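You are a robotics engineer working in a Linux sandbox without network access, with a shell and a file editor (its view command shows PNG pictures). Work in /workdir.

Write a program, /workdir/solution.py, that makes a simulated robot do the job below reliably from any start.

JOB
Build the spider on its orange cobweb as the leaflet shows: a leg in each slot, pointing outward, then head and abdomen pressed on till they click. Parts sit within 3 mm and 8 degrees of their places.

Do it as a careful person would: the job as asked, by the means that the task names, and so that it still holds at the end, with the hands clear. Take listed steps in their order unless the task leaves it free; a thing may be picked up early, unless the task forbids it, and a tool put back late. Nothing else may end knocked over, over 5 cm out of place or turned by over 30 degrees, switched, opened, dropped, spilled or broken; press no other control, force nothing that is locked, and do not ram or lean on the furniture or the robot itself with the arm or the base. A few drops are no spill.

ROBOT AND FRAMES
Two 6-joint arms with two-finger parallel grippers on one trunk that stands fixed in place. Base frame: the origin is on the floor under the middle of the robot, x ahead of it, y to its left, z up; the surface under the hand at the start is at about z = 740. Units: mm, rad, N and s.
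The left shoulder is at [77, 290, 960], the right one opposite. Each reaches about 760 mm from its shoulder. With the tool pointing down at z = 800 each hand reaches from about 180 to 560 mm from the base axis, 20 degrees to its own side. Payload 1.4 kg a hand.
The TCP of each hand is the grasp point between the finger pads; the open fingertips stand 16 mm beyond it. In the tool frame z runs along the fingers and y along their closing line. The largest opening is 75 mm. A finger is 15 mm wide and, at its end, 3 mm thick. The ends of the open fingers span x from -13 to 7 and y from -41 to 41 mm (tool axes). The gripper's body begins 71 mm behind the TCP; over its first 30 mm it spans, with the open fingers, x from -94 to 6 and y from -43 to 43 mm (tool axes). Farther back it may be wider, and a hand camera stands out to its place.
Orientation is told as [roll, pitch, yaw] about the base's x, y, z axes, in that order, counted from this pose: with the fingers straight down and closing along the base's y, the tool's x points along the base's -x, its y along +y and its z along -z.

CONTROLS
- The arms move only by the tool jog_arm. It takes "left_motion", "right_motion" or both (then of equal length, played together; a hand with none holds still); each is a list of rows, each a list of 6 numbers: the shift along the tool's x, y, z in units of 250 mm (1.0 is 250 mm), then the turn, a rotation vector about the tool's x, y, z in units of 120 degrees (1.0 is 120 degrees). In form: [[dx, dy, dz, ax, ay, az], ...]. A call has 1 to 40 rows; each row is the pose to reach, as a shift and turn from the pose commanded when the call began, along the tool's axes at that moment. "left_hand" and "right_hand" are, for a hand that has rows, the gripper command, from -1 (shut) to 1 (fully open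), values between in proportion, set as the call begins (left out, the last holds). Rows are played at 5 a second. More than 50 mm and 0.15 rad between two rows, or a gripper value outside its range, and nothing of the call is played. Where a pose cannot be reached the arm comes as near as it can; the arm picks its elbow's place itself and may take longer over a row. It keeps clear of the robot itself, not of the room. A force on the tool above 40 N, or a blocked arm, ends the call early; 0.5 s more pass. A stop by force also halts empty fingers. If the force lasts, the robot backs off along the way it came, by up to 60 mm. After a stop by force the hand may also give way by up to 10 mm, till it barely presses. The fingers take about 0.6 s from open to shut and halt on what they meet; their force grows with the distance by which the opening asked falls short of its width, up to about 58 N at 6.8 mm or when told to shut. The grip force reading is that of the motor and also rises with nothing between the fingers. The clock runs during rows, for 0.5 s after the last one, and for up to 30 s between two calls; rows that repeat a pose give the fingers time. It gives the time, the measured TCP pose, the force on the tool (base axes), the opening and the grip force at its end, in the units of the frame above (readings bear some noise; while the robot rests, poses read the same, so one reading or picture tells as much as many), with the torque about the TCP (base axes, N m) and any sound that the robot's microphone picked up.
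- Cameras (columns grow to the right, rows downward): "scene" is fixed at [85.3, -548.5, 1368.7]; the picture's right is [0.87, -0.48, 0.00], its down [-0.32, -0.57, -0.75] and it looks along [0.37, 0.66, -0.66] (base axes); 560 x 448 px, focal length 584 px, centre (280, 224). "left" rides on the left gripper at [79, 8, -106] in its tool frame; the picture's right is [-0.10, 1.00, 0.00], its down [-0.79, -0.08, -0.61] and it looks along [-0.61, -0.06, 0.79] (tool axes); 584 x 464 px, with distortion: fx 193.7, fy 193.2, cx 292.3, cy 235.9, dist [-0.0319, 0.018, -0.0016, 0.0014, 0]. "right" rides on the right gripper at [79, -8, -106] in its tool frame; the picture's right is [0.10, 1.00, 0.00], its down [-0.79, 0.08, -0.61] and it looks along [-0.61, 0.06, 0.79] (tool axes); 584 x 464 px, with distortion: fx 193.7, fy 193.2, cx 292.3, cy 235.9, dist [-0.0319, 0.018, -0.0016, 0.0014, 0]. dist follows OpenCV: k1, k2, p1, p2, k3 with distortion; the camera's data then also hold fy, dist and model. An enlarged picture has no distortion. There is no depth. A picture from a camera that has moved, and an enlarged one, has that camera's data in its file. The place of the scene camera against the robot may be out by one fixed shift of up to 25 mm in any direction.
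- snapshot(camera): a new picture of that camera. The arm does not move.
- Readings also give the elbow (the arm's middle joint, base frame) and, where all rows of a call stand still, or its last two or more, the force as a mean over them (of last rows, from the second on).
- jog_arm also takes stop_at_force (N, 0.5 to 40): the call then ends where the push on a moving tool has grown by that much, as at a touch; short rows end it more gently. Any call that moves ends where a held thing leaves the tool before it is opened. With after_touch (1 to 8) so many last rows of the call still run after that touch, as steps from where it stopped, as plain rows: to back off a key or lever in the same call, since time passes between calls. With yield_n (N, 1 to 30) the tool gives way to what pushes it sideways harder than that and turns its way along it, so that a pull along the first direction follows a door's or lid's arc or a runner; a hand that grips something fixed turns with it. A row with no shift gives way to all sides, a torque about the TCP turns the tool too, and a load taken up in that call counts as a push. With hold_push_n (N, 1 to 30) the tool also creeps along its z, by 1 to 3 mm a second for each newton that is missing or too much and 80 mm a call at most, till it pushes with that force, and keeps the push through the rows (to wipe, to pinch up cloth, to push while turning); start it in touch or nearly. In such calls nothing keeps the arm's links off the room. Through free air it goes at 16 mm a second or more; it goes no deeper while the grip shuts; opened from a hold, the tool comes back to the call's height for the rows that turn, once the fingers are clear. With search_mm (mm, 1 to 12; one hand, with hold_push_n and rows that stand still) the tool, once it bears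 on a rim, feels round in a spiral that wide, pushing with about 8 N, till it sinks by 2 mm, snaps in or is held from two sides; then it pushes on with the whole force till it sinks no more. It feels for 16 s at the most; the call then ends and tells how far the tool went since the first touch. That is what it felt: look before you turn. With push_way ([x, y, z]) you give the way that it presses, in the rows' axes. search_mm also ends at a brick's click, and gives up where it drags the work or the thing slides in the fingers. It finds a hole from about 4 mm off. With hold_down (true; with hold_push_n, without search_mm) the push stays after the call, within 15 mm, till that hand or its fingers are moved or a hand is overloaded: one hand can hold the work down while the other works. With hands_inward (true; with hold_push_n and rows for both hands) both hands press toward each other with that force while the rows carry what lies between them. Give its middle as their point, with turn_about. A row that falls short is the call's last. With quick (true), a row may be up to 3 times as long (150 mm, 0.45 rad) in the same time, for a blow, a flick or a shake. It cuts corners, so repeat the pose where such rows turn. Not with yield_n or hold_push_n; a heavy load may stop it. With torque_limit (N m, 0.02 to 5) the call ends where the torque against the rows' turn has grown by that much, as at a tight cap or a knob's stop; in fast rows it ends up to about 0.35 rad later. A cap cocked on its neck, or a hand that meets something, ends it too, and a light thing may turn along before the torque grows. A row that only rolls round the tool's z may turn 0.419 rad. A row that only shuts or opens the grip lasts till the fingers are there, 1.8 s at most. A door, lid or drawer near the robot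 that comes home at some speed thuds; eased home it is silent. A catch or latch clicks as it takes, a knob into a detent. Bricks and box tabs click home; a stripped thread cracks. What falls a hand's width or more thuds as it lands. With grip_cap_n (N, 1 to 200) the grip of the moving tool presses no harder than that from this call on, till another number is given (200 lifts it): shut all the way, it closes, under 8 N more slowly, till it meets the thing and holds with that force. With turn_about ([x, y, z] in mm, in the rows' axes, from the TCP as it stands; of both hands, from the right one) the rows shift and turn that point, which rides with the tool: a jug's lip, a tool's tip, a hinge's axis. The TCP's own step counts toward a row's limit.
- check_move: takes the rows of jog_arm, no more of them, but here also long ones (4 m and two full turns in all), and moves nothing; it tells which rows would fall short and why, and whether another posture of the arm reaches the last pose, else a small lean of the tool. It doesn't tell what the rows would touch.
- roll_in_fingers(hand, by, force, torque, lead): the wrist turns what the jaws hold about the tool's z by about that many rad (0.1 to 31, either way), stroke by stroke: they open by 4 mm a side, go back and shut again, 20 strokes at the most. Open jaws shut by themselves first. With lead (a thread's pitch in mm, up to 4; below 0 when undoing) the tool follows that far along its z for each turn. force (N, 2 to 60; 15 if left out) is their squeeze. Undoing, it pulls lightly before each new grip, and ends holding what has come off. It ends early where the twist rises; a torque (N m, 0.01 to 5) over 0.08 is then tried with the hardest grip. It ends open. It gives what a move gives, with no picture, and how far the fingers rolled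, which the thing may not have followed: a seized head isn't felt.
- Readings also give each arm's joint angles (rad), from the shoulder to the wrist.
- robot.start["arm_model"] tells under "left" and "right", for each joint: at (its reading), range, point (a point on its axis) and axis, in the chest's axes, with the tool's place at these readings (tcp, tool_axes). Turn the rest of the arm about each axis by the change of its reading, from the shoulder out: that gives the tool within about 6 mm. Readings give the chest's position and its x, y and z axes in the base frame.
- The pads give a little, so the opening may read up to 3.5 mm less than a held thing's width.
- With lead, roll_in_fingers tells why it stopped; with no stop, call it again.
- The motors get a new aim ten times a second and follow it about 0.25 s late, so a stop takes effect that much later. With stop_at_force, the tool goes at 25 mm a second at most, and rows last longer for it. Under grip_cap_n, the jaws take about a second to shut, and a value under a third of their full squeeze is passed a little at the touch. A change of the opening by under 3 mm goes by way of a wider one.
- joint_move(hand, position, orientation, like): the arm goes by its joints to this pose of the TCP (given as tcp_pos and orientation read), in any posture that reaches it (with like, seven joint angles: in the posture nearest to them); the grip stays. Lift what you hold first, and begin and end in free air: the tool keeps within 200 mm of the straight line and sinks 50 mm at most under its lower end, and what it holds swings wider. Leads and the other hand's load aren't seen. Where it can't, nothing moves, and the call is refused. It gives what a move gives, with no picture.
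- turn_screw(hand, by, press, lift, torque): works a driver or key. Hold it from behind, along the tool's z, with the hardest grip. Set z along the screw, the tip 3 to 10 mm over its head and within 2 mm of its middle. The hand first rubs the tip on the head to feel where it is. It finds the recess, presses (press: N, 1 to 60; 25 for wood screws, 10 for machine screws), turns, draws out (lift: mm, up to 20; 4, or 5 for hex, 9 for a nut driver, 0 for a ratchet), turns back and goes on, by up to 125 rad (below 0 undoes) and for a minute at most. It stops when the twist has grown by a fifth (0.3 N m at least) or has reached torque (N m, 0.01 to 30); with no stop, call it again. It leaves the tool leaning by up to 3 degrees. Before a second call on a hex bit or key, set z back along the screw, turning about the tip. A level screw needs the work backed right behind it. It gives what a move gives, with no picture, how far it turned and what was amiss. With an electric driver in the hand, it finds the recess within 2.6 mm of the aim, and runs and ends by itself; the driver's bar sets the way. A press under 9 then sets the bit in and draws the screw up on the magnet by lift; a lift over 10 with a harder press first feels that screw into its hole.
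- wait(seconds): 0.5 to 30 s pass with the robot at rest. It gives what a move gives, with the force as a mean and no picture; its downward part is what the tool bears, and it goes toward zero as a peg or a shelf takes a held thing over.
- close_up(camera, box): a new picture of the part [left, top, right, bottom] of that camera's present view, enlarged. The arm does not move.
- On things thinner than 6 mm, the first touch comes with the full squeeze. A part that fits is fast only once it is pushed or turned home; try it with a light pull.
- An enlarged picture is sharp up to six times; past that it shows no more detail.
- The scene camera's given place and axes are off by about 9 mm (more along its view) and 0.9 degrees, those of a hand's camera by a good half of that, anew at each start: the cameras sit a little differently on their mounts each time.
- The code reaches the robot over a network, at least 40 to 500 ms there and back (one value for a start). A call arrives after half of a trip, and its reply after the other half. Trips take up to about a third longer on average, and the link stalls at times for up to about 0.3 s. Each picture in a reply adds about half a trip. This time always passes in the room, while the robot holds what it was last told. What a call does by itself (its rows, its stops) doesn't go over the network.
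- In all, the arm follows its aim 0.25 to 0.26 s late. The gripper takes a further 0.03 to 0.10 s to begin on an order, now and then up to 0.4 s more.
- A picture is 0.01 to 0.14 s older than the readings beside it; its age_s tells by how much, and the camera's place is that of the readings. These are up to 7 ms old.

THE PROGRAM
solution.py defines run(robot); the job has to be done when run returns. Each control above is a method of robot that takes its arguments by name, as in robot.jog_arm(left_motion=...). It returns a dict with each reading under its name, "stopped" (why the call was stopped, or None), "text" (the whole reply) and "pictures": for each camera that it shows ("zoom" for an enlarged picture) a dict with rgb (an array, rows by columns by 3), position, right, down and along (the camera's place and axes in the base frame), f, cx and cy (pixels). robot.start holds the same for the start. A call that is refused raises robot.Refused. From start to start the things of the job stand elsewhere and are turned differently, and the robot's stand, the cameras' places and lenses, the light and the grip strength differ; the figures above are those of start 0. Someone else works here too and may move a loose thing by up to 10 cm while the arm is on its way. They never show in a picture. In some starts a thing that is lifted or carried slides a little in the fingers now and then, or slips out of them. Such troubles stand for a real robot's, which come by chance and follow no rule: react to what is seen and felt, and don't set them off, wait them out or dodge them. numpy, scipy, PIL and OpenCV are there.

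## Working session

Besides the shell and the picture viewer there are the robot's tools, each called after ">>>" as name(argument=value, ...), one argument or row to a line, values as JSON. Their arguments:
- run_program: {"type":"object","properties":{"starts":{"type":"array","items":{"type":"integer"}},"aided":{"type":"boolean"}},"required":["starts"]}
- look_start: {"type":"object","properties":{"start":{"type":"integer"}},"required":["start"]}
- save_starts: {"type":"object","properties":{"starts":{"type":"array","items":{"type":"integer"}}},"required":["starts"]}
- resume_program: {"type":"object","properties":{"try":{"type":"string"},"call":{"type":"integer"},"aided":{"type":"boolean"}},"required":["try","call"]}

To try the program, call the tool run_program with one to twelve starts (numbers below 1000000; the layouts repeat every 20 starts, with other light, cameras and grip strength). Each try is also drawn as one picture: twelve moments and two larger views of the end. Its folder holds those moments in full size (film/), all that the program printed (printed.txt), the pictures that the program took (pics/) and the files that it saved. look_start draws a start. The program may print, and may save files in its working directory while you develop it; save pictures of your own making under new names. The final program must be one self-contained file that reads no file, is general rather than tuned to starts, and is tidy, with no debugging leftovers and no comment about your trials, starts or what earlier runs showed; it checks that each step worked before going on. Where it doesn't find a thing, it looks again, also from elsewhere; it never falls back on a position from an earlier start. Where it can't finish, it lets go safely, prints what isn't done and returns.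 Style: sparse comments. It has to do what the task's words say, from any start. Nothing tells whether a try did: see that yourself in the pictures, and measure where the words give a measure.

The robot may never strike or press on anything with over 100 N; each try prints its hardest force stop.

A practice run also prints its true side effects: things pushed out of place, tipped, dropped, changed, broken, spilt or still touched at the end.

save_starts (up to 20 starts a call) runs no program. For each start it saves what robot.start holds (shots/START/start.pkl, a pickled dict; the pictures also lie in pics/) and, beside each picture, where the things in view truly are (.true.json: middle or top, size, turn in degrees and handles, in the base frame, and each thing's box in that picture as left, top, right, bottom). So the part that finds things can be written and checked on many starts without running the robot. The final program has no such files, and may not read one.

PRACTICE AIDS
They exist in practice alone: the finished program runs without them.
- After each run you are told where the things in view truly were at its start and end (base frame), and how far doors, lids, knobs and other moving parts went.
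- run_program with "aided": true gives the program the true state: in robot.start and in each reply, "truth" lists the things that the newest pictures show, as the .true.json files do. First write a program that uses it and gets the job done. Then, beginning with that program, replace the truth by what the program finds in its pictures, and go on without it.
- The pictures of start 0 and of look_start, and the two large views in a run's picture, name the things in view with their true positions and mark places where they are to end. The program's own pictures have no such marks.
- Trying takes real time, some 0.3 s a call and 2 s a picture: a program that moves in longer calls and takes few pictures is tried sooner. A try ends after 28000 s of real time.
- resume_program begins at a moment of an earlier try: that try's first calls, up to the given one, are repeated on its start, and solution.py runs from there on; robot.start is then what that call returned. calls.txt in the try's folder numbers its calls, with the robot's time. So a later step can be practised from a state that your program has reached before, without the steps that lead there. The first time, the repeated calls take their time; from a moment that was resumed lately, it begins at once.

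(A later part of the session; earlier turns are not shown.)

```bash
cd /workdir && cat src/h_plan.py && cat src/g_look.py
```

```text
# ---------------------------------------------------------------- choosing grasps and places

def grasps(point, pad, yaws, leans):
    """Tool poses in a thing's axes that put the spot pad of the fingers on its point."""
    return np.array([pose(point, facing(yaw * DEG, lean * DEG)) @ pose(-np.array(pad, float))
                     for yaw in yaws for lean in leans])


def crossing(a, b, t, side, leans):
    """Tool poses that take a lying leg across its limb from a to b, with the camera toward a."""
    u, z = unit(b - a), -side * EY
    tips = [pose(a + t * (b - a), np.c_[-u, np.cross(u, z), z] @ rot(-EY * lean * DEG)) @ pose((-1, 0, -12.5))
            for lean in leans]
    return [shifted(W, z * (3.3 - (apply(W, FINGER_ENDS) @ z).max())) for W in tips]


def unhindered(poses):
    """Those grasps of a leg whose open fingers come down clear of its other limbs."""
    return [W for W in poses if leg_depth(apply(W, FINGER_ENDS)).min() > 3]


ROUND, SQUARE = range(0, 360, 15), (90, 270, 0, 180)
FINGER_ENDS = np.vstack([hand_bulk(19) - mm * EZ for mm in (0, 3, 6)])
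FINGER_ENDS = FINGER_ENDS[FINGER_ENDS[:, 2] > -30]
# A stray leg is taken by the hip if it stands, by the shin to be handed over if it lies, or else any way.
BY_HIP = [grasps(point, (1, 0, 16), (0,), range(-20, 26, 5)) for point in ((6, 0, 30), (13, 0, 39))]
BY_SHIN = [crossing(ANKLE, FOOT, 0.3, side, (-20, -10, 0, 10)) for side in (1, -1)]
ACROSS = [crossing(*ends, t, side, (-25, -12, 0, 12, 25, 38)) for a, b, *_ in LIMBS for ends in ((a, b), (b, a))
          for t in (0.3, 0.5, 0.7) for side in (1, -1)]
ASTRIDE = [grasps(point, (1, 0, 11), (0, 180), range(0, 360, 20)) for a, b, *_ in LIMBS for point in (a, (a + b) / 2)]
ANY_WAY = [unhindered(np.vstack(ACROSS + ASTRIDE))]
STRAY_WAYS = np.repeat(["hip", "left", "right", "any"],
                       [sum(map(len, group)) for group in (BY_HIP, BY_SHIN[:1], BY_SHIN[1:], ANY_WAY)])
PASSABLE = np.array([STRAY_WAYS == hand for hand in HANDS])
GRASPS = {
    "leg": BY_HIP[0],
    "stray": np.vstack(BY_HIP + BY_SHIN + ANY_WAY),
    "web": np.vstack([grasps((0, 0, 28.3), (3, 0, 13.5), ROUND, (0, 8, 16, 24, 32)),
                      grasps((0, 0, NECK + 11.5), (1, 0, 9), ROUND, (0, 10, 20, 30))]),
    "head": np.vstack([grasps((0, 0, 11.5), (1, 0, 9), ROUND, (-20, -10, 0, 10, 20, 30, 40)),
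                       UPSET["head"] @ grasps((0, 0, 19), (1, 0, 9), ROUND[::2], (-15, 0, 15, 30))]),
    "abdomen": np.vstack([grasps((0, 0, BELLY_Z), (2.5, 0, 9), SQUARE, range(-30, 46, 5)),
                          UPSET["abdomen"] @ grasps((0, 0, BELLY[2]), (2.5, 0, 9), SQUARE, (-15, 0, 15, 30))]),
}
WIDTH = {"leg": 8.0, "stray": 7.5, "neck": 34.4, "head": 46.6}
SEATS = {"head": pose(NECK * EZ), "abdomen": pose((0, POST_Y + 6, POST - 0.8))}
LEG_SEATS = np.array([flat(0, 0, a, PLATE) @ pose(SLOT_R * EX) for a in SLOTS])
PLATFORM, MAT_FRONT = np.array([185.0, 860.0]), 210.0
CORNERS = np.vstack([lattice((-94,), (-50, 0, 50), (-68,)), lattice((100,), (-20, 20), (-88, -125)),
                     *both_fingers(beads(FINGER_FAR, 14), 50)])
SHUT, SPLAY = hand_bulk(0), hand_bulk(1) - hand_bulk(0)
GOOD, FAIR = 0.8, 0.35


def lean_of(G):
    return np.arccos(np.clip(-G[..., 2, 2], -1, 1))


def by_head(G):
    """The stand is held by its neck, or by the head once that is on."""
    return G[..., 2, 3] > NECK + 14


def girth(name, G):
    """How wide the thing is between the pads."""
    if name == "abdomen":
        return 2 * np.linalg.norm(BELLY * G[..., :3, 1], axis=-1)
    if name == "web":
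        return np.where(by_head(G), WIDTH["head"], WIDTH["neck"])
    return np.full(G.shape[:-2], WIDTH[name])


def hand_at(W, openings):
    return (SHUT + np.minimum(openings, 75)[:, None, None] * SPLAY) @ W[:, :3, :3].swapaxes(1, 2) + W[:, None, :3, 3]


def roomy(gap):
    return ramp(gap, 2.5, 8)


def room_on_stand(name):
    """How well each grasp suits pressing the part on: clear of the rest, across its width and not leaning far."""
    others = [BULK["web"]] + [apply(S, LEG_BULK) for S in LEG_SEATS] + [apply(SEATS["head"], HEAD)] * (name != "head")
    G = GRASPS[name]
    gap = cKDTree(np.vstack(others)).query(hand_at(SEATS[name] @ G, girth(name, G) + 6))[0].min(1)
    return np.minimum(roomy(gap), ramp(lean_of(G), 42 * DEG, 22 * DEG)) * (girth(name, G) < 55)


SEAT_ROOM = {name: room_on_stand(name) for name in PARTS}


def platform_gap(X):
    return np.maximum(X[..., 0] - PLATFORM[0], X[..., 2] - PLATFORM[1])


class Space:
    """What a hand has to keep clear of: the kit, the table, the robot's platform and all beyond the work area."""

    def __init__(self, X, area):
        self.tree, self.area = cKDTree(X), area

    def gap(self, X):
        x, y, z = X[..., 0], X[..., 1], X[..., 2] - TABLE
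        (_, right), (back, left) = self.area
        d = np.minimum.reduce([z + 6, platform_gap(X),
                               0.88 * (back + 20 - x) + 0.47 * z,
                               np.maximum(np.minimum(left - y, y - right) + 60, z - 62)])
        low = z < 95
        d[low] = np.minimum(d[low], self.tree.query(X[low], distance_upper_bound=20)[0])
        return d.min(-1)


class Planner(Scout):
    def __init__(self, robot):
        super().__init__(robot)
        self.filled, self.fitted, self.area = [], [], None
        self.setbacks, self.rng = 0, np.random.default_rng(0)

    def cloud(self, name, T=None, finished=False):
        if name in RACKS:
            X = [RACK_BULK] + [LEG_BULK + y * EY for y in ([] if finished else self.racked[name])]
        else:
            X = [BULK[name]]
        if name == "web":
            X += [apply(LEG_SEATS[s], LEG_BULK) for s in (range(8) if finished else self.filled)]
            X += [apply(SEATS[n], BULK[n]) for n in self.fitted]
        return apply(self.things[name] if T is None else T, np.vstack(X))

    def extent(self):
        """The part of the table known to be there: under the kit, and the mat in front of the racks."""
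        front = sum(self.things[n][:2, 3] for n in RACKS) / 2 - (MAT_FRONT, 0)
        X = np.vstack([self.cloud(n)[:, :2] for n in self.things] + [front if self.area is None else self.area])
        return np.array([X.min(0), X.max(0)])

    def space(self, *left_out, extra=(), above=0.0):
        X = np.vstack([self.cloud(n) for n in self.things if n not in left_out] + list(extra))
        return Space(X[X[:, 2] >= TABLE + above], self.extent())

    def ease(self, W):
        """From 0 to 1 for each arm: how well it reaches the poses W and just above them."""
        room = [np.minimum(arm.room(W), arm.room(shifted(W, 30 * EZ)) + 0.04) for arm in self.arms]
        ease, near = np.clip(np.array(room) / 0.16, 0, 1) - lean_of(W) * 0.3, W[..., 0, 3] < 340
        corners = CORNERS @ W[near][:, :3, :3].swapaxes(1, 2) + W[near][:, None, :3, 3]
        ease[:, near] = np.minimum(ease[:, near], ramp(platform_gap(corners).min(1), 0, 14))
        return ease

    def merit(self, name, T, space, play, wanted=1.0):
        """For each arm and grasp: how well it holds the thing at T, with the fingers opened by play."""
        W, width = T @ GRASPS[name], girth(name, GRASPS[name])
        merit = np.minimum(np.minimum(self.ease(W), wanted), ramp(width, 75, 50))
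        if name == "web":
            merit *= by_head(GRASPS[name]) == ("head" in self.fitted)
        some = merit.max(0) > 0.1
        merit[:, some] = np.minimum(merit[:, some], roomy(space.gap(hand_at(W[some], width[some] + play))))
        return merit

    def seat_merit(self, name, web):
        some = SEAT_ROOM[name] > 0.1
        merit = np.zeros((2, len(some)))
        merit[:, some] = np.minimum(self.ease(web @ SEATS[name] @ GRASPS[name][some]), SEAT_ROOM[name][some])
        return merit

    def leg_plan(self, web):
        """For each empty slot: merit, slot, rack, berth, arm and grasp."""
        legs = [(rack, y) for rack in RACKS for y in self.racked[rack]]
        slots = [s for s in range(8) if s not in self.filled]
        if not legs or not slots:
            return []
        take = self.ease(np.array([self.things[rack] @ pose(y * EY) @ GRASPS["leg"] for rack, y in legs]))
        put = self.ease(web @ LEG_SEATS[slots][:, None] @ GRASPS["leg"])
        # The racks stay where they are, so a leg's grasps count against the best that it allows.
        take /= np.clip(take.max((0, 2)), 0.1, 1)[:, None]
        M = np.minimum(put[:, :, None], take[:, None]).transpose(1, 2, 0, 3)
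        plan = []
        for i, j in zip(*linear_sum_assignment((1.2 - M.max((2, 3))) ** 4)):
            arm, G = self.best("leg", M[i, j])
            plan.append((M[i, j].max(), slots[i], *legs[j], arm, G))
        return plan

    def best(self, name, merit):
        """The best arm and grasp; after setbacks, one of the better ones."""
        whim = self.rng.uniform(0, 0.04 * min(self.setbacks, 5), merit.shape) * (merit > FAIR)
        a, g = np.unravel_index(np.argmax(merit + whim), merit.shape)
        return self.arms[a], GRASPS[name][g]

    def worth(self, web):
        """How well the rest of the spider can be built with the stand at web."""
        return min([step[0] for step in self.leg_plan(web)]
                   + [self.seat_merit(n, web).max() for n in PARTS if n not in self.fitted])

    def lane(self, goal):
        A = self.things["web"]
        return np.linspace(A[:3, 3], goal[:3, 3], 12)

    def in_lane(self, name, goal):
        return name in self.things and cKDTree(self.lane(goal)[:, :2]).query(self.cloud(name)[:, :2])[0].min() < 110

    def stand_place(self):
        """The nearest good place for the stand."""
        web = self.things["web"]
        best, score = web, self.worth(web)
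        if score > 0.5:
            return web
        racks = cKDTree(np.vstack([self.cloud(n, finished=True)[:, :2] for n in RACKS]))
        take = self.merit("web", web, self.space("web", *PARTS, extra=[self.legs_on(web)]), 16)
        for dx, dy, turn in sorted(lattice(range(-210, 151, 10), range(-80, 81, 10), range(-105, 106, 15)), key=norm):
            T = flat(web[0, 3] + dx, web[1, 3] + dy, heading(web) + turn * DEG)
            cost = 0.1 + norm([dx, dy, turn]) / 500
            if GOOD - cost < score:
                break
            gaps = racks.query(self.lane(T)[:, :2])[0]
            if gaps[-1] < 112 or gaps.min() < min(108, gaps[0] - 1) or T[0, 3] < self.area[0, 0] + 85:
                continue
            cost += 0.08 * sum(self.in_lane(n, T) for n in PARTS)
            if min(self.seat_merit("abdomen", T).max(), GOOD) - cost > score:
                value = min(self.worth(T), np.minimum(take, self.ease(T @ GRASPS["web"])).max(), GOOD) - cost
                if value > score:
                    best, score = T, value
        return best

    def legs_on(self, web):
        return np.vstack([apply(web @ LEG_SEATS[s], LEG_BULK) for s in self.filled] + [np.zeros((1, 3))])

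    def parking(self, name, here, take, wanted, web):
        """A free place for a thing that rests as at here, to be reached by the grasps take and left by those wanted."""
        now, later = self.space(name), self.space(name, "web", extra=[self.cloud("web", web, name in PARTS)])
        middle = apply(here, BULK[name]).mean(0) * [1, 1, 0] + TABLE * EZ
        (x0, y0), (x1, y1) = self.area + [[25], [-25]]
        spots = lattice(np.arange(x0, x1, 15), np.arange(y0, y1, 15), (TABLE,))
        free = np.minimum(now.tree.query(spots + 10 * EZ)[0], cKDTree(self.lane(web)).query(spots)[0] - 100)
        inset = np.minimum(spots[:, :2] - (x0, y0), (x1, y1) - spots[:, :2]).min(1)
        costs = np.linalg.norm(spots - middle, axis=1) / 2500 + 0.3 * ramp(free, 75, 45) + 0.15 * ramp(inset, 40, 0)
        best, score, cap = None, -np.inf, min(GOOD, np.max(take))
        for k in [k for k in np.argsort(costs) if free[k] > (45 if name in PARTS else 30)][:250]:
            for turn in np.arange(0, 360, 20) * DEG:
                T, cost = pose(spots[k], rot(EZ * turn)) @ shifted(here, -middle), costs[k] + abs(wrap(turn)) / 60
                needed = max(0.1, score + cost)
                if cap <= needed or (free[k] < 55 and now.tree.query(self.cloud(name, T))[0].min() < 8):
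                    continue
                ease = self.ease(T @ GRASPS[name])
                if min(np.minimum(take, ease).max(), np.minimum(wanted, ease).max()) > needed:
                    put, retake = self.merit(name, T, now, 12, take), self.merit(name, T, later, 16, wanted)
                    value = min(put.max(), retake.max(), GOOD)
                    if value > needed:
                        best, score = T, value - cost
        if best is None:
            raise Trouble(f"found no free place for the {name}")
        return best

    def aside(self, name, web):
        """A free place for head or abdomen, from which it can go straight onto the stand at web."""
        here = self.things[name]
        return self.parking(name, here, self.merit(name, here, self.space(name), 16), self.seat_merit(name, web), web)

    def homes(self):
        """Every empty slot and berth: what it belongs to, its key there and its seat."""
        return ([("web", s, LEG_SEATS[s]) for s in range(8) if s not in self.filled]
                + [(rack, y, pose(y * EY)) for rack in RACKS for y in BERTHS if y not in self.racked[rack]])

    def legs_in(self, base):
        return self.filled if base == "web" else self.racked[base]

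    def way_out(self, W, space):
        """A shift along the table after which the stray leg, held at W, lifts without catching."""
        X = np.vstack([apply(self.things["stray"], LEG_SPINE), apply(W, hand_bulk(8))])

        def room(d):
            track = beads(np.array([0 * d, d, d + 70 * EZ]), 4)[3:]
            return min(space.tree.query(X + track[:, None])[0].min(), 3.5) - norm(d) / 100

        return max(np.vstack([0 * EZ] + [circle(r, 2, 12) for r in (20, 40, 60)]), key=room)


# ---------------------------------------------------------------- looking for the kit

RACKS = ("rack0", "rack1")
PARTS = ("head", "abdomen")
# x, y, z of the left hand, its heading and its lean in degrees; the right hand mirrors them.
LOOKOUTS = ((285, 125, 1050, -12, 20), (300, 140, 990, -10, 0), (400, 110, 980, -10, 22), (420, 170, 960, -80, 10),
            (330, 230, 970, -25, 10))


class Scout:
    def __init__(self, robot):
        self.link = Link(robot)
        self.arms = [Arm(self.link, name) for name in HANDS]
        self.chart = Chart(self.arms)
        self.things = self.chart.things
        self.racked, self.fallen = {}, set()

    def balance(self, arm, view):
        """Takes the camera's colour cast from the palest things in its view."""
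        c = view.rgb[(view.mask == 0) & (bright(view.rgb) < 250)]
        white = np.median(c[c.min(1) >= np.percentile(c.min(1), 88)], 0)
        arm.gain = arm.gain * np.array([1.07, 1.0, 0.94]) * white.mean() / white

    def find_web(self, arm, view):
        for T in spot_web(view, arm.camera):
            r = fit(view, web_outline, T, spread(25, 4), reaches=pixels(view, T, (22, 14, 8, 4)))
            if r.share < 0.25 or not on_table(arm.camera, r, 70):
                continue
            near = arm.picture((arm.camera @ r.T)[:3, 3], 112)
            r = settle_web(near, r.T, spread(25, 4))
            T = post_side(near, r.T)
            if r.share > 0.4 and r.hits > 100 and T is not None and on_table(arm.camera, r, 45):
                self.chart.sighted(arm, "web", fit(near, web_and_slots, T, spread(25, 4), reaches=(3, 3)))
                return True
        return False

    def find_racks(self, arm, view):
        model, sigma = rack_model(BERTHS), spread(15, (2, 2, 6))
        for T in spot_racks(view, arm.camera):
            free = [n for n in RACKS if n not in self.things]
            middle = apply(arm.camera @ T, 20 * EX + 25 * EZ)
            if not free or any(norm(middle[:2] - self.things[n][:2, 3]) < 110 for n in RACKS if n not in free):
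                continue
            near = arm.picture(middle, 110)
            guesses = [T @ pose(y * EY) for y in (0, -42, 42)]
            r = max((search(near, model, S, sigma, 14, (0, -4, 4), enough=0.6) for S in guesses), key=lambda r: r.hits)
            r = fit(near, model, r.T, sigma, reaches=(5, 3, 3))
            filled = [colour_at(near, r.T, LEG_SPINE[8:] + y * EY, lambda c: ramp(bright(c), 130, 100)) for y in BERTHS]
            if r.share > 0.4 and on_table(arm.camera, r) and all(len(f) > 8 and f.mean() > 0.6 for f in filled):
                self.chart.sighted(arm, free[0], r)
                self.racked[free[0]] = list(BERTHS)

    def find_part(self, arm, view, name):
        """One that has fallen may also lie on its crown, or on the stand."""
        fell = name in self.fallen
        places = [arm.camera @ T for T in (spot_head if name == "head" else spot_abdomen)(view, arm.camera)]
        places = [T for T in places
                  if all(norm((T - S)[:2, 3]) > (90 if n == "web" else 30) for n, S in self.things.items())]
        if fell and "web" in self.things:
            places.append(shifted(self.things["web"], PEG * EZ))
        for T in places:
            near, T = arm.picture(apply(T, 15 * EZ), 55), inv(arm.camera) @ T
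            if fell:
                r = settle_fallen(near, name, T)
            else:
                r = settle_part(near, name, spun(T), spread((20, 20, 4), (1, 1, 20)), 22)
            say('find', name, '%.2f %d' % (r.share, r.hits), fmt(arm.camera @ r.T))
            if r.share > 0.5 and r.hits > 55 and (fell or on_table(arm.camera, r, 15)):
                self.chart.put(name, arm.camera @ r.T)
                return

    def survey(self, wanted):
        """Looks from one place after another till all that is wanted is on the chart."""
        for x, y, z, yaw, lean in LOOKOUTS:
            for arm in self.arms:
                if all(n in self.things for n in wanted) and all(a.calibrated for a in self.arms):
                    return
                self.make_way(arm)
                T = pose((x, y * arm.side, z), facing(yaw * arm.side * DEG, lean * DEG))
                fresh = not arm.calibrated
                arm.move(arm.overhead(arm.aim), arm.eased(T), step=35, opening=75 if fresh else None)
                if fresh:
                    arm.calibrate()
                    if not arm.calibrated:
                        continue
                view = arm.picture()
                if fresh:
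                    self.balance(arm, view)
                    view.rgb *= np.float32(arm.gain)
                if fresh or "web" not in self.things:
                    self.find_web(arm, view)
                if not all(n in self.things for n in RACKS):
                    self.find_racks(arm, view)
                for name in PARTS:
                    if name in wanted and name not in self.things:
                        self.find_part(arm, view, name)
        missing = [n for n in wanted if n not in self.things]
        if missing:
            raise Lost("could not find: " + ", ".join(missing))

    def make_way(self, arm):
        for other in self.arms:
            if other is not arm:
                other.park()
```

```bash
cd /workdir && sed -n 1,340p src/i_build.py
```

```text
# ---------------------------------------------------------------- handling

SLOT_DEPTH = DISC - PLATE - TAB[0][2]
BERTH_DEPTH = RACK[1][2] - TAB[0][2]
PEG_DEPTH = PEG - NECK
NUDGES = np.array([(0, 0), (0, 0), (-1, 0), (1, 0), (0, 0), (0, 1), (0, -1), (-2, 0), (2, 0)])
SKINS = {"head": HEAD, "abdomen": ABDOMEN}
ALONG_PADS = np.array([1, 0, 1, 0, 1, 0])


class Hold:
    """A thing in a hand, with its pose in the tool's axes. It is due if it was taken to be passed on or pressed on."""

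    def __init__(self, arm, name, T):
        self.arm, self.name, self.T = arm, name, T
        self.slot, self.due, self.sure, self.tries = None, False, False, 0

    @property
    def place(self):
        return self.arm.tool @ self.T

    @property
    def overturned(self):
        return self.name in PARTS and self.T[2, 2] > 0

    @property
    def ray(self):
        """The camera's line of sight to it, in its own axes."""
        return unit(15 * EZ - (inv(self.T) @ self.arm.mount)[:3, 3])

    def sideways(self, mm):
        cov = np.diag(spread(0.1, 0.1) ** 2)
        cov[:3, :3] += mm ** 2 * (np.eye(3) - np.outer(self.ray, self.ray))
        return cov

    def doubt(self, mm, deg):
        """It can slide along the pads and turn about their closing line; a round part also about its own axis."""
        across = np.outer(self.T[1, :3], self.T[1, :3])
        cov = np.zeros((6, 6))
        cov[:3, :3] = mm ** 2 * (np.eye(3) - across) + 0.5 ** 2 * across
        cov[3:, 3:] = (deg ** 2 * (across + 3 * np.outer(EZ, EZ)) + 0.5 ** 2 * np.eye(3)) * DEG ** 2
        return cov


def between_pads(arm, T, G):
    """Pose in the hand of a leg seen at T, once the pads have squared it up to the grasp G."""
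    return inv(twist(untwist(inv(T @ G) @ arm.tool) * ALONG_PADS)) @ inv(G)


class Handler(Planner):
    def __init__(self, robot):
        super().__init__(robot)
        self.hold, self.view = None, None

    def over_web(self):
        """Points of all that stands on the stand or is held, in the stand's axes."""
        X = [apply(LEG_SEATS[s], LEG_BULK) for s in self.filled] + [apply(SEATS[n], SKINS[n]) for n in self.fitted]
        if self.hold:
            X.append(apply(inv(self.things["web"]) @ self.hold.place, SKINS.get(self.hold.name, LEG_BULK)))
        return np.vstack(X + [np.zeros((0, 3))])

    def see(self, arm, name, at, radius, mm):
        """Takes a picture and tells where the charted thing is in it, expecting it within mm."""
        self.view = arm.picture(at, radius)
        T = inv(arm.camera) @ self.things[name]
        if name in PARTS and askew(self.things[name]):
            r = settle_part(self.view, name, [T], spread((10, 10, 3), (8, 8, 15)), mm)
        elif name in PARTS:
            r = settle_part(self.view, name, spun(T), spread((10, 10, 0.6), (0.7, 0.7, 15)), mm)
        elif name == "stray":
            r = search(self.view, leg_model, T, spread(3, 2), mm)
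        else:
            model = rack_model(self.racked[name]) if name in RACKS else screened(web_and_slots, self.over_web())
            r = search(self.view, model, T, spread(8, 1.5), mm, enough=0.7)
            if r.share < 0.4:
                r = search(self.view, model, T, spread(16, 3), 35, (0, -5, 5), 3, 0.6)
        say(name, '%.2f %d' % (r.share, r.hits), untwist(inv(T) @ r.T) / spread(1, 1))
        # The web's pattern repeats, so one that has been shifted is looked for anew.
        moved = name == "web" and norm((inv(T) @ r.T)[:2, 3]) > max(mm, 15)
        if moved or r.share < (0.3 if name in RACKS else 0.4):
            if name not in RACKS:
                del self.things[name]
            raise Trouble(f"the {name} is not where it was")
        if name in Chart.MARKS:
            self.chart.sighted(arm, name, r)
        else:
            self.chart.put(name, arm.camera @ r.T)
        return arm.camera @ r.T

    def leg_shows(self, arm, T):
        dark = colour_at(self.view, inv(arm.camera) @ T, LEG_SPINE[8:], lambda c: ramp(bright(c), 130, 100))
        say('leg shows', len(dark), dark.mean() if len(dark) else 0)
        return len(dark) < 5 or dark.mean() > 0.5

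    def in_hand(self, model, sigma, mm):
        """Fits the held thing in the last picture."""
        arm = self.hold.arm
        T = inv(arm.mount) @ self.hold.T
        r = search(self.view, model, T, sigma, mm)
        say('in hand', '%.2f %d' % (r.share, r.hits), untwist(inv(T) @ r.T) / spread(1, 1), arm.width)
        r.T = arm.mount @ r.T
        return r

    def check_part(self, least):
        """Looks how the held head or abdomen sits, and takes up a change that is greater than least."""
        hold = self.hold
        self.view = hold.arm.picture(apply(hold.place, 15 * EZ), 45)
        r = self.in_hand(lambda eye: MODELS[hold.name](eye, "any"), hold.doubt(3, 2.5), 6)
        if r.share < 0.45:
            r = self.in_hand(lambda eye: MODELS[hold.name](eye, "any"), hold.doubt(8, 10), 14)
        if r.share > 0.45 and norm(untwist(inv(hold.T) @ r.T) / spread(1, 2)) > least:
            hold.T = r.T

    def clasp(self, arm, name, G):
        arm.grip(0)
        if not -4 < arm.width - girth(name, G) < 3:
            raise Trouble(f"the grip on the {name} reads {arm.width:.0f} mm")
        arm.clasped = arm.width

    def take_leg(self, arm, rack, y, G):
        berth = pose(y * EY)
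        leg = self.things[rack] @ berth
        arm.travel(leg @ G, 26)
        arm.hover(leg @ G, 50)
        leg = self.see(arm, rack, apply(leg, (8, -y / 3, 22)), 85, 14) @ berth
        if not self.leg_shows(arm, leg):
            self.racked[rack].remove(y)
            raise Trouble("a leg is missing from its rack")
        arm.lower(shifted(leg @ G, 36 * EZ), leg @ G)
        self.clasp(arm, "leg", G)
        leg = self.see(arm, rack, apply(leg, (8, 0, 22)), 60, 4) @ berth
        self.racked[rack].remove(y)
        self.hold = Hold(arm, "leg", between_pads(arm, leg, G))
        self.hold.sure = True
        say('held', untwist(G @ self.hold.T) / spread(1, 1), arm.width)
        arm.rise(26)

    def take(self, arm, name, G):
        T = self.things[name]
        radius = 100 if name == "web" else 50
        arm.travel(T @ G, min(girth(name, G) + 16, 75))
        arm.hover(T @ G, 65 if name == "web" else 50)
        seen = self.see(arm, name, apply(T, 15 * EZ), radius, 20)
        if abs(heading(inv(T) @ seen)) > 12 * DEG or norm((seen - T)[:2, 3]) > 28:
            raise Trouble(f"the {name} stands otherwise than charted")
        T = seen
        del self.things[name]
        arm.lower(shifted(T @ G, 36 * EZ), T @ G)
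        self.clasp(arm, name, G)
        if name == "web":
            self.things[name] = T
            T = self.see(arm, name, apply(T, 15 * EZ), radius, 5)
            return inv(arm.tool) @ T
        self.hold = Hold(arm, name, inv(arm.tool) @ T)
        self.hold.T[1, 3] = 0
        arm.rise(50)
        self.check_part(0)
        say('held', untwist(G @ self.hold.T) / spread(1, 1), arm.width)
        return self.hold.T

    def set_down(self, arm, name, held, goal, opening):
        if name == "web":
            arm.move(shifted(arm.aim, 7 * EZ), shifted(goal @ inv(held), 7 * EZ), step=10)
        else:
            arm.travel(goal @ inv(held))
            arm.lower(arm.eased(shifted(goal @ inv(held), 36 * EZ), 0.04), shifted(goal @ inv(held), 9 * EZ))
        for _ in range(3):
            arm.press(4, 8)
            if arm.load > 3.5:
                break
        say('set down', fmt(arm.tool @ held), arm.load, arm.width)
        if (arm.tool @ held - goal)[2, 3] < -15:
            raise Trouble(f"found no table under the {name}")
        self.chart.put(name, arm.tool @ held)
        self.leave(arm, opening)

    def leave(self, arm, opening):
        self.hold = None
        arm.let_go(opening)
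        arm.rise(48)

    def carry(self, name, goal):
        take = self.merit(name, self.things[name], self.space(name, extra=[self.legs_on(self.things["web"])]), 16)
        merit = self.merit(name, goal, self.space(name), 12, take)
        if merit.max() < 0.1:
            raise Trouble(f"found no way to move the {name}")
        arm, G = self.best(name, merit)
        say('CARRY', name, arm.name, fmt(self.things[name]), fmt(goal), '%.0f' % (lean_of(G) / DEG))
        self.make_way(arm)
        held = self.take(arm, name, G)
        self.things.pop(name, None)
        self.set_down(arm, name, held, goal, girth(name, G) + 12)
        self.see(arm, name, apply(self.things[name], 15 * EZ), 100 if name == "web" else 50, 8)

    def put_aside(self):
        """Sets the held thing down on a free place, from which it can be taken afresh."""
        hold, web = self.hold, self.things["web"]
        name, here = hold.name if hold.name in PARTS else "stray", hold.place
        opening = girth(hold.name, inv(hold.T)) + 12
        edgewise = name == "stray" and abs(hold.T[1, 1]) > 0.7
        if hold.overturned:
            here, wanted = levelled(here @ UPSET[name]) @ UPSET[name], 1.0
        elif name in PARTS:
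            web = self.stand_place() if self.worth(web) < FAIR else web
            here, wanted = levelled(here), self.seat_merit(name, web)
        else:
            # A leg held by its flat sides is let go leaning, so that it keels over.
            leaning = facing(0) @ rot(EX * 25 * DEG) @ hold.T[:3, :3]
            R = leaning if edgewise else rot(EX * np.pi / 2 * -np.sign(hold.T[2, 1]))
            here = pose((330, here[1, 3], TABLE - (LEG_BULK @ R[2]).min()), R)
            wanted, opening = (1.0, 60) if edgewise else (1.0 * PASSABLE, opening)
        take = np.zeros((2, len(GRASPS[name])))
        nearest = np.argmin([norm(untwist(hold.T @ G) / spread(10, 10)) for G in GRASPS[name]])
        take[self.arms.index(hold.arm), nearest] = 1
        self.setbacks += 1
        goal = self.parking(name, here, take, np.maximum(wanted, 0.2), web)
        say('ASIDE', name, fmt(goal), edgewise)
        self.make_way(hold.arm)
        self.set_down(hold.arm, name, hold.T, goal, opening)
        if edgewise or (name in PARTS and name in self.fallen):
            del self.things[name]

    def lay_down(self):
        arm = self.hold.arm
        for _ in range(6):
            arm.press(4, 20)
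            if arm.load > 3.5:
                break
        self.leave(arm, 60)

    def insert(self, base, seat, depth):
        """Brings the held thing down over its seat on base till it has entered."""
        def goal(gap, nudge=(0, 0)):
            return shifted(T @ seat @ pose((*nudge, 0)), (depth + gap) * EZ) @ inv(hold.T)

        def miss(nudge):
            return norm(apply(inv(T @ seat) @ hold.place, TAB[0][2] * EZ * leg)[:2] - nudge)

        def height():
            return (inv(T @ seat) @ hold.place)[2, 3]

        hold, T, clicks = self.hold, self.things[base], self.link.clicks
        arm, leg = hold.arm, hold.name == "leg"
        arm.travel(goal(0))
        if not leg:
            self.check_part(2.5)
        T = self.see(arm, base, apply(T @ seat, (0, 0, 20)), 110, 20)
        if leg:
            r = self.in_hand(tab_model, hold.sideways(1.0), 2.5)
            if r.share > 0.6 + 0.1 * min(norm((r.T - hold.T)[:3, 3]), 2.5):
                hold.T = r.T
        arm.lower(arm.eased(goal(50)), arm.eased(goal(28)))
        T = self.see(arm, base, apply(hold.place, (0, 0, 8 if leg else -10)), 65 if leg else 80, 8)
        arm.lower(goal(6), step=6)
        ray = hold.ray
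        for k, nudge in enumerate(NUDGES @ rot(EZ * np.arctan2(ray[1], ray[0]))[:2, :2].T):
            T = self.see(arm, base, apply(hold.place, (0, 0, 8 if leg else 0)), 50 if leg else 70, 4)
            if miss((0, 0)) > 8:
                raise Trouble(f"the {hold.name} is not over its seat")
            for _ in range(4):
                arm.move(goal(3, nudge), step=4)
                if miss(nudge) < 0.9:
                    break
            say('aimed', nudge, untwist(inv(T @ seat) @ hold.place) / spread(1, 1))
            arm.press(4, 11 if leg else 8)
            touch = height()
            say('DOWN', untwist(inv(T @ seat) @ hold.place) / spread(1, 1), arm.reading("contact_force"), self.link.clicks > clicks)
            if base == "web":
                self.chart.loosen(base, 3, 2)
            if touch > depth + 8:
                raise Trouble(f"something is in the way of the {hold.name}")
            if (2 < touch < depth - 2) if leg else self.link.clicks == clicks and touch < depth + 2:
                arm.press(8 if leg else 12, 6)
                say('MORE', height(), arm.load)
            if self.link.clicks > clicks or height() < depth - 6 or (not leg and touch - height() > 2.35):
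                return
            # The height at which it is stopped tells how far off it sits along the line of sight.
            slip = touch - (depth - 0.8)
            if leg and abs(slip) > 5:
                raise Trouble("the leg has slid in the fingers")
            if k == 0:
                hold.T = hold.T @ pose(-ray * np.clip(slip, -4, 4) * ray[2] / (ray[2] ** 2 + 0.16))
            arm.move(goal(6), step=4)
        raise Trouble(f"the {hold.name} would not go in")


# ---------------------------------------------------------------- getting back what has fallen

# Where the left camera goes, counted from what it looks at; the right one mirrors it.
VANTAGES = ((-40, 190, 280), (-40, 40, 320), (-180, 110, 270))


class Retriever(Handler):
    def tour(self, vantages, back=0.0):
        """Pictures from several sides with their cameras' poses: of the stand, or of the table that far short of it."""
        shots = []
        for arm in self.arms:
            self.make_way(arm)
            for offset in vantages:
                web = self.things["web"][:3, 3]
                target = np.maximum(web - back * EX, (270, -np.inf, TABLE))
                vantage = arm.vantage(target, np.multiply(offset, (1, arm.side, 1)))
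                arm.move(arm.overhead(arm.aim), vantage, step=35, opening=75)
                camera = arm.camera
                if not back:
                    seen = self.see(arm, "web", web + 15 * EZ, 125, 20)
                    camera = self.things["web"] @ inv(seen) @ arm.camera
                    shots.append((self.view, camera, self.things["web"]))
                shots.append((arm.picture(), camera, self.things["web"]))
        return [(view, self.things["web"] @ inv(web) @ camera) for view, camera, web in shots]

    def count_legs(self, shots):
        self.filled = []
        for slot, seat in enumerate(self.things["web"] @ LEG_SEATS):
            r = fit_shots(shots, leg_model, seat, (0.7,))
            say('inspect', slot, '%.2f' % r.share, untwist(inv(seat) @ r.T) / spread(1, 1))
            if r.share > 0.38 and at_home(seat, r.T):
                self.filled.append(slot)

    def lost(self):
        return max(0, 8 - len(self.filled) - sum(map(len, self.racked.values())))

    def hunt_leg(self):
        shots = []
        for vantages, back in ((VANTAGES, 0), (VANTAGES[:2], 150)):
            shots += self.tour(vantages, back)
            if not back:
                self.count_legs(shots[::2])
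                if not self.lost():
                    return True
            known = [self.cloud(n) for n in self.things if n != "web"] + [self.legs_on(self.things["web"])]
            T = trace_leg(shots, np.vstack(known), self.area)
            if T is not None:
                break
        else:
            return False
        say('FOUND', fmt(T @ pose(LEG_MIDDLE)))
        for base, key, seat in self.homes():
```

```bash
cd /workdir && sed -n 341,660p src/i_build.py
```

```text
            if at_home(self.things[base] @ seat, T):
                self.legs_in(base).append(key)
                return True
        self.things["stray"] = T
        return True

    def take_stray(self):
        T, space = self.things["stray"], self.space("stray", above=PLATE + 1)
        merit = self.merit("stray", T, space, 12, 1.0 * (lean_of(T @ GRASPS["stray"]) < 42 * DEG))
        if merit.max() < 0.05:
            del self.things["stray"]
            raise Lost("found no way to take the fallen leg")
        arm, G = self.best("stray", merit + (merit > 0.25) * ((STRAY_WAYS == "hip") + 0.6 * PASSABLE))
        way = STRAY_WAYS[np.argmin(np.abs(GRASPS["stray"] - G).sum((1, 2)))]
        out = self.way_out(T @ G, space)
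        say('STRAY', arm.name, way, '%.2f' % merit.max(), lean_of(T @ G) / DEG, out)
        self.make_way(arm)
        arm.travel(backed(T @ G, 50), 20)
        arm.lower(arm.eased(backed(T @ G, 50), 0.04))
        T = self.see(arm, "stray", apply(T, LEG_MIDDLE), 60, 10)
        del self.things["stray"]
        arm.lower(backed(T @ G, 36), backed(T @ G, -1.5))
        say('reached', untwist(inv(T @ G) @ arm.tool) / spread(1, 1), arm.load)
        self.clasp(arm, "stray", G)
        self.hold = Hold(arm, "leg" if way == "hip" else "stray", between_pads(arm, T, G))
        self.hold.due = way == arm.name
        arm.move(shifted(arm.aim, out), step=6)
        arm.rise(40)

    def hand_over(self):
        """The other hand takes the leg by its hip."""
        hold, giver = self.hold, self.hold.arm
        taker, side = self.arms[giver is self.arms[0]], giver.side
        seats = np.array([self.things[base] @ seat for base, _, seat in self.homes()])
        slots = np.array([base == "web" for base, _, _ in self.homes()])
        merit = self.ease(seats[:, None] @ GRASPS["leg"])[self.arms.index(taker)] * (0.3 + 0.7 * slots[:, None])
        G = GRASPS["leg"][np.argmax(merit.max(0))]
        giver.move(giver.overhead(giver.aim), between_hands(side) @ inv(hold.T))
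        self.view = giver.picture(apply(hold.place, LEG_MIDDLE), 55)
        r = self.in_hand(leg_model, spread(3, 4), 8)
        if r.share > 0.4:
            hold.T = r.T
        leg, shots = hold.place, []
        for across in (-105, 0):
            taker.move(leg @ G @ pose((0, across * side, -60)), opening=40)
            shots.append((taker.picture(apply(leg, LEG_MIDDLE), 65), taker.camera))
        view, camera = shots[0]
        T = camera @ search(view, leg_model, inv(camera) @ leg, spread(2, 1), 10, keep=3).T
        r = fit_shots(shots, leg_model, T, (1.5, 0.7))
        say('taker sees', '%.2f' % r.share, untwist(inv(leg) @ r.T) / spread(1, 1))
        if r.share > 0.35 and norm(apply(inv(leg) @ r.T, HIP) - HIP) < 10:
            leg = r.T
        taker.move(backed(leg @ G, 36), leg @ G, step=8)
        self.clasp(taker, "leg", G)
        self.hold = Hold(taker, "leg", between_pads(taker, leg, G))
        say('held', untwist(G @ self.hold.T) / spread(1, 1), taker.width)
        giver.grip(25)
        giver.move(backed(giver.aim, 50), step=10)
        self.look_over()

    def look_over(self):
        """The other hand's camera sees from the side how the leg sits between the fingers."""
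        hold, arm = self.hold, self.hold.arm
        other = self.arms[arm is self.arms[0]]
        leg = between_hands(other.side)
        arm.move(arm.overhead(arm.aim), leg @ inv(hold.T))
        other.move(backed(leg @ BY_SHIN[other.side < 0][2], 55), opening=75)
        view, tool = other.picture(apply(hold.place, (28, 0, 42)), 75), inv(other.camera) @ arm.tool
        side = np.sign(inv(tool)[1, 3])
        finger = search(view, finger_side(arm.width, side), tool, spread(4, 1.5), 16, keep=3)
        guesses = [finger.T @ pose(R=rot(EY * turn * DEG)) @ hold.T for turn in (0, -10, 10)]
        sigma = spread((10, 2, 10), (1, 8, 1))
        r = max((search(view, leg_ends, T, sigma, 24, keep=3) for T in guesses), key=lambda r: r.hits)
        squared = r.T @ twist(untwist(inv(r.T) @ finger.T @ hold.T) * ALONG_PADS) @ inv(hold.T)
        finger = fit(view, finger_side(arm.width, side), squared, spread((4, 0.01, 4), (0.01, 3, 0.01)))
        say('SIDE', '%.2f %.2f' % (finger.share, r.share), untwist(inv(hold.T) @ inv(finger.T) @ r.T) / spread(1, 1))
        if finger.share > 0.35 and r.share > 0.4:
            hold.T = inv(finger.T) @ r.T
        hold.sure = True
        other.park()

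    def take_fallen(self, name):
        merit = self.merit(name, self.things[name], self.space(name), 16)
        if merit.max() < 0.1:
            del self.things[name]
            raise Lost(f"found no way to take the fallen {name}")
        arm, G = self.best(name, merit)
        say('FALLEN', name, arm.name, fmt(self.things[name]), '%.2f %.0f' % (merit.max(), lean_of(G) / DEG))
        self.make_way(arm)
        self.take(arm, name, G)

    def turn_over(self):
        """The other hand takes the overturned head or abdomen from the far side."""
        hold, giver, name = self.hold, self.hold.arm, self.hold.name
        taker, G = self.arms[giver is self.arms[0]], GRASPS[name]
        gap = cKDTree(apply(inv(hold.T), hand_bulk(giver.width))).query(hand_at(G, girth(name, G)))[0].min(1)
        G = G[(lean_of(G) < 21 * DEG) & (gap > 9)]
        offers = np.array(spun(pose((380, 0, 970), rot(EX * 105 * DEG * giver.side))))
        room = np.minimum(giver.room(offers @ inv(hold.T))[:, None], taker.room(backed(offers[:, None] @ G, 40)))
        i, j = np.unravel_index(np.argmax(room), room.shape)
        say('TURN', i, lean_of(G[j]) / DEG, room.max())
        giver.move(giver.overhead(giver.aim), offers[i] @ inv(hold.T))
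        T, W = hold.place, hold.place @ G[j]
        taker.move(backed(W, 60), opening=75)
        self.view = taker.picture(apply(T, 15 * EZ), 55)
        r = settle_part(self.view, name, spun(inv(taker.camera) @ T), spread(5, 12), 20)
        say('taker sees', '%.2f %d' % (r.share, r.hits), untwist(inv(T) @ taker.camera @ r.T) / spread(1, 1))
        if r.hits < 50:
            raise Trouble(f"the other hand does not see the {name}")
        seen = taker.camera @ r.T
        W = shifted(W, apply(seen, 15 * EZ) - apply(T, 15 * EZ))
        taker.move(backed(W, 36), W, step=8)
        self.clasp(taker, name, G[j])
        self.hold = Hold(taker, name, inv(taker.tool) @ seen)
        giver.grip(75)
        giver.move(backed(giver.aim, 60), step=10)
        giver.park()
        self.check_part(0)


def between_hands(side):
    """Where a leg is held up, with its flat side to the arm on that side."""
    R = rot(EZ * -10 * side * DEG) @ rot(EY * -15 * DEG) @ rot(EX * 50 * side * DEG)
    return pose((415, 30 * side, 915), R) @ pose(-LEG_MIDDLE)


def at_home(seat, T):
    return np.linalg.norm(apply(inv(seat) @ T, LEG_SPINE) - LEG_SPINE, axis=1).max() < 3.5


# ---------------------------------------------------------------- the job

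class Builder(Retriever):
    def __init__(self, robot):
        super().__init__(robot)
        self.arranged_at, self.inspected, self.unfound = None, False, 0

    def acquaint(self):
        """Lets each arm see its own rack and the web from where it will work."""
        for arm in self.arms[::-1]:
            self.make_way(arm)
            rack = max(RACKS, key=lambda n: self.things[n][1, 3] * arm.side)
            for name, W in ((rack, self.things[rack] @ pose((10, 0, 115), facing(0))),
                            ("web", pose(self.things["web"][:3, 3] + [-15, 0, 125], facing(-arm.side * 70 * DEG)))):
                arm.move(arm.overhead(arm.aim), arm.eased(W))
                self.see(arm, name, self.things[name][:3, 3] + 15 * EZ, 105, 30)
        self.survey(PARTS)
        self.area = self.extent()
        say(*[n + fmt(T) for n, T in self.things.items()])

    def arrange(self):
        """Moves the stand to where the arms reach all of it, clearing its way first."""
        goal = self.stand_place()
        if goal is not self.things["web"]:
            for name in PARTS:
                if self.in_lane(name, goal):
                    self.carry(name, self.aside(name, goal))
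            self.carry("web", goal)
        self.arranged_at = self.setbacks

    def fetch_leg(self):
        _, slot, rack, y, arm, G = min(self.leg_plan(self.things["web"]), key=lambda step: step[1])
        say('LEG', arm.name, y, slot, '%.2f %.0f' % (_, lean_of(G) / DEG))
        self.make_way(arm)
        self.take_leg(arm, rack, y, G)
        self.hold.slot = slot

    def fit_leg(self):
        """Into its slot; failing that into another slot, a berth of a rack, or onto the table."""
        hold, arm, homes = self.hold, self.hold.arm, self.homes()
        if not hold.sure:
            self.look_over()
        hold.sure = False
        seats = np.array([self.things[base] @ seat for base, _, seat in homes])
        ease = self.ease(seats @ inv(hold.T))[self.arms.index(arm)]
        rank = [e + (base == "web") * (hold.tries < 3) * ((e > FAIR) + 2 * (key == hold.slot and e > 0.15))
                for e, (base, key, _) in zip(ease, homes)]
        if ease.max() < 0.1:
            return self.put_aside()
        base, key, seat = homes[int(np.argmax(rank))]
        say('INTO', base, key)
        self.setbacks += base != "web"
        self.insert(base, seat, SLOT_DEPTH if base == "web" else BERTH_DEPTH)
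        self.legs_in(base).append(key)
        self.leave(arm, 14)
        leg = self.see(arm, base, apply(self.things[base] @ seat, (15, 0, 30)), 70, 5) @ seat
        if not self.leg_shows(arm, leg):
            self.legs_in(base).remove(key)
            raise Trouble("the leg did not stay where it was put")

    def inspect(self):
        """Looks the legs over before the head shuts them in."""
        self.count_legs(self.tour(VANTAGES[:1])[::2])
        self.inspected = True

    def fetch_part(self, name):
        web = self.things["web"]
        seat = self.seat_merit(name, web)
        if seat.max() < 0.15:
            raise Trouble(f"the seat of the {name} is out of reach")
        merit = self.merit(name, self.things[name], self.space(name), 16, seat)
        if merit.max() < min(FAIR, 0.7 * seat.max()):
            return self.carry(name, self.aside(name, web))
        arm, G = self.best(name, merit)
        say('PART', name, arm.name, '%.2f %.0f' % (merit.max(), lean_of(G) / DEG))
        self.make_way(arm)
        self.take(arm, name, G)
        self.hold.due = True

    def fit_part(self):
        name, arm, clicks = self.hold.name, self.hold.arm, self.link.clicks
        if self.ease(self.things["web"] @ SEATS[name] @ inv(self.hold.T)[None])[self.arms.index(arm)] < 0.1:
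            return self.put_aside()
        try:
            self.insert("web", SEATS[name], PEG_DEPTH)
            for force in (18, 24, 30):
                if self.link.clicks == clicks:
                    arm.press(force, 6)
                    say('PRESS', force, untwist(inv(self.things["web"] @ SEATS[name]) @ self.hold.place) / spread(1, 1), arm.reading("contact_force"), self.link.clicks > clicks)
        except Trouble:
            if self.link.clicks == clicks:
                raise
        if self.link.clicks == clicks:
            raise Trouble(f"the {name} did not click")
        self.fitted.append(name)
        self.fallen.discard(name)
        self.leave(arm, girth(name, inv(self.hold.T)) + 6)
        T = self.see(arm, "web", apply(self.things["web"] @ SEATS[name], (0, 0, 0)), 80, 5) @ SEATS[name]
        T = inv(arm.camera) @ T
        r = search(self.view, MODELS[name], T, spread(3, 4), 5)
        say('CHECK', '%.2f' % r.share, untwist(inv(T) @ r.T) / spread(1, 1))
        if r.share < 0.25:
            self.fitted.remove(name)
            raise Trouble(f"the {name} did not stay on the stand")

    def undone(self):
        legs = [f"{8 - len(self.filled)} of the legs"] if len(self.filled) < 8 else []
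        return legs + [n for n in PARTS if n not in self.fitted]

    def place_held(self):
        hold = self.hold
        hold.tries += 1
        self.make_way(hold.arm)
        if hold.name == "leg" and hold.tries <= 3:
            self.fit_leg()
        elif hold.overturned and hold.tries <= 2:
            self.turn_over()
        elif not hold.due or hold.tries > 2:
            self.put_aside()
        elif hold.name == "stray":
            self.hand_over()
        else:
            self.fit_part()

    def step(self):
        self.survey(["web", *RACKS])
        if self.area is None:
            return self.acquaint()
        loose = [n for n in PARTS if n not in self.fitted]
        self.survey([n for n in loose if not (self.hold and self.hold.name == n)])
        if self.hold:
            return self.place_held()
        for name in loose:
            if askew(self.things[name]):
                return self.take_fallen(name)
        if "stray" in self.things:
            return self.take_stray()
        racked = any(self.racked.values())
        if self.lost() > self.unfound * racked:
            self.unfound = 0 if self.hunt_leg() else self.lost()
            if self.unfound:
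                raise Lost("could not find a leg that is missing")
        elif self.arranged_at is None or (self.arranged_at < self.setbacks and self.worth(self.things["web"]) < FAIR):
            self.arrange()
        elif racked:
            self.fetch_leg()
        elif not self.inspected:
            self.inspect()
        else:
            self.fetch_part(loose[0])

    def recover(self):
        """Opens any hand that is not meant to hold something, and lifts both clear."""
        if self.hold and (self.hold.arm.emptied or self.hold.arm.clasped is None):
            say('DROPPED', self.hold.name)
            self.fallen.add(self.hold.name)
            self.hold = None
        for arm in self.arms:
            if not (self.hold and self.hold.arm is arm):
                arm.clasped = None
                if arm.reading("gripper_force") > 15:
                    arm.let_go(arm.width + 8)
            if arm.tool[2, 3] < CRUISE - 10:
                arm.move(arm.overhead(arm.aim), step=10)

    def attempt(self, action):
        try:
            action()
            return True
        except Exception as trouble:
            print("Setback:", trouble)
            say('TROUBLE', trouble, '' if isinstance(trouble, Trouble) else _tb.format_exc())
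            self.setbacks += 4 if isinstance(trouble, Lost) else 1
            if action != self.recover and not self.attempt(self.recover):
                self.attempt(self.recover)
            return False

    def build(self):
        for _ in range(100):
            if not self.undone() or self.setbacks > 18:
                break
            self.attempt(self.step)
        for _ in range(3):
            if self.hold and "web" in self.things:
                self.attempt(self.put_aside)
        if self.hold:
            self.attempt(self.lay_down)
        for arm in self.arms:
            self.attempt(arm.park)
```

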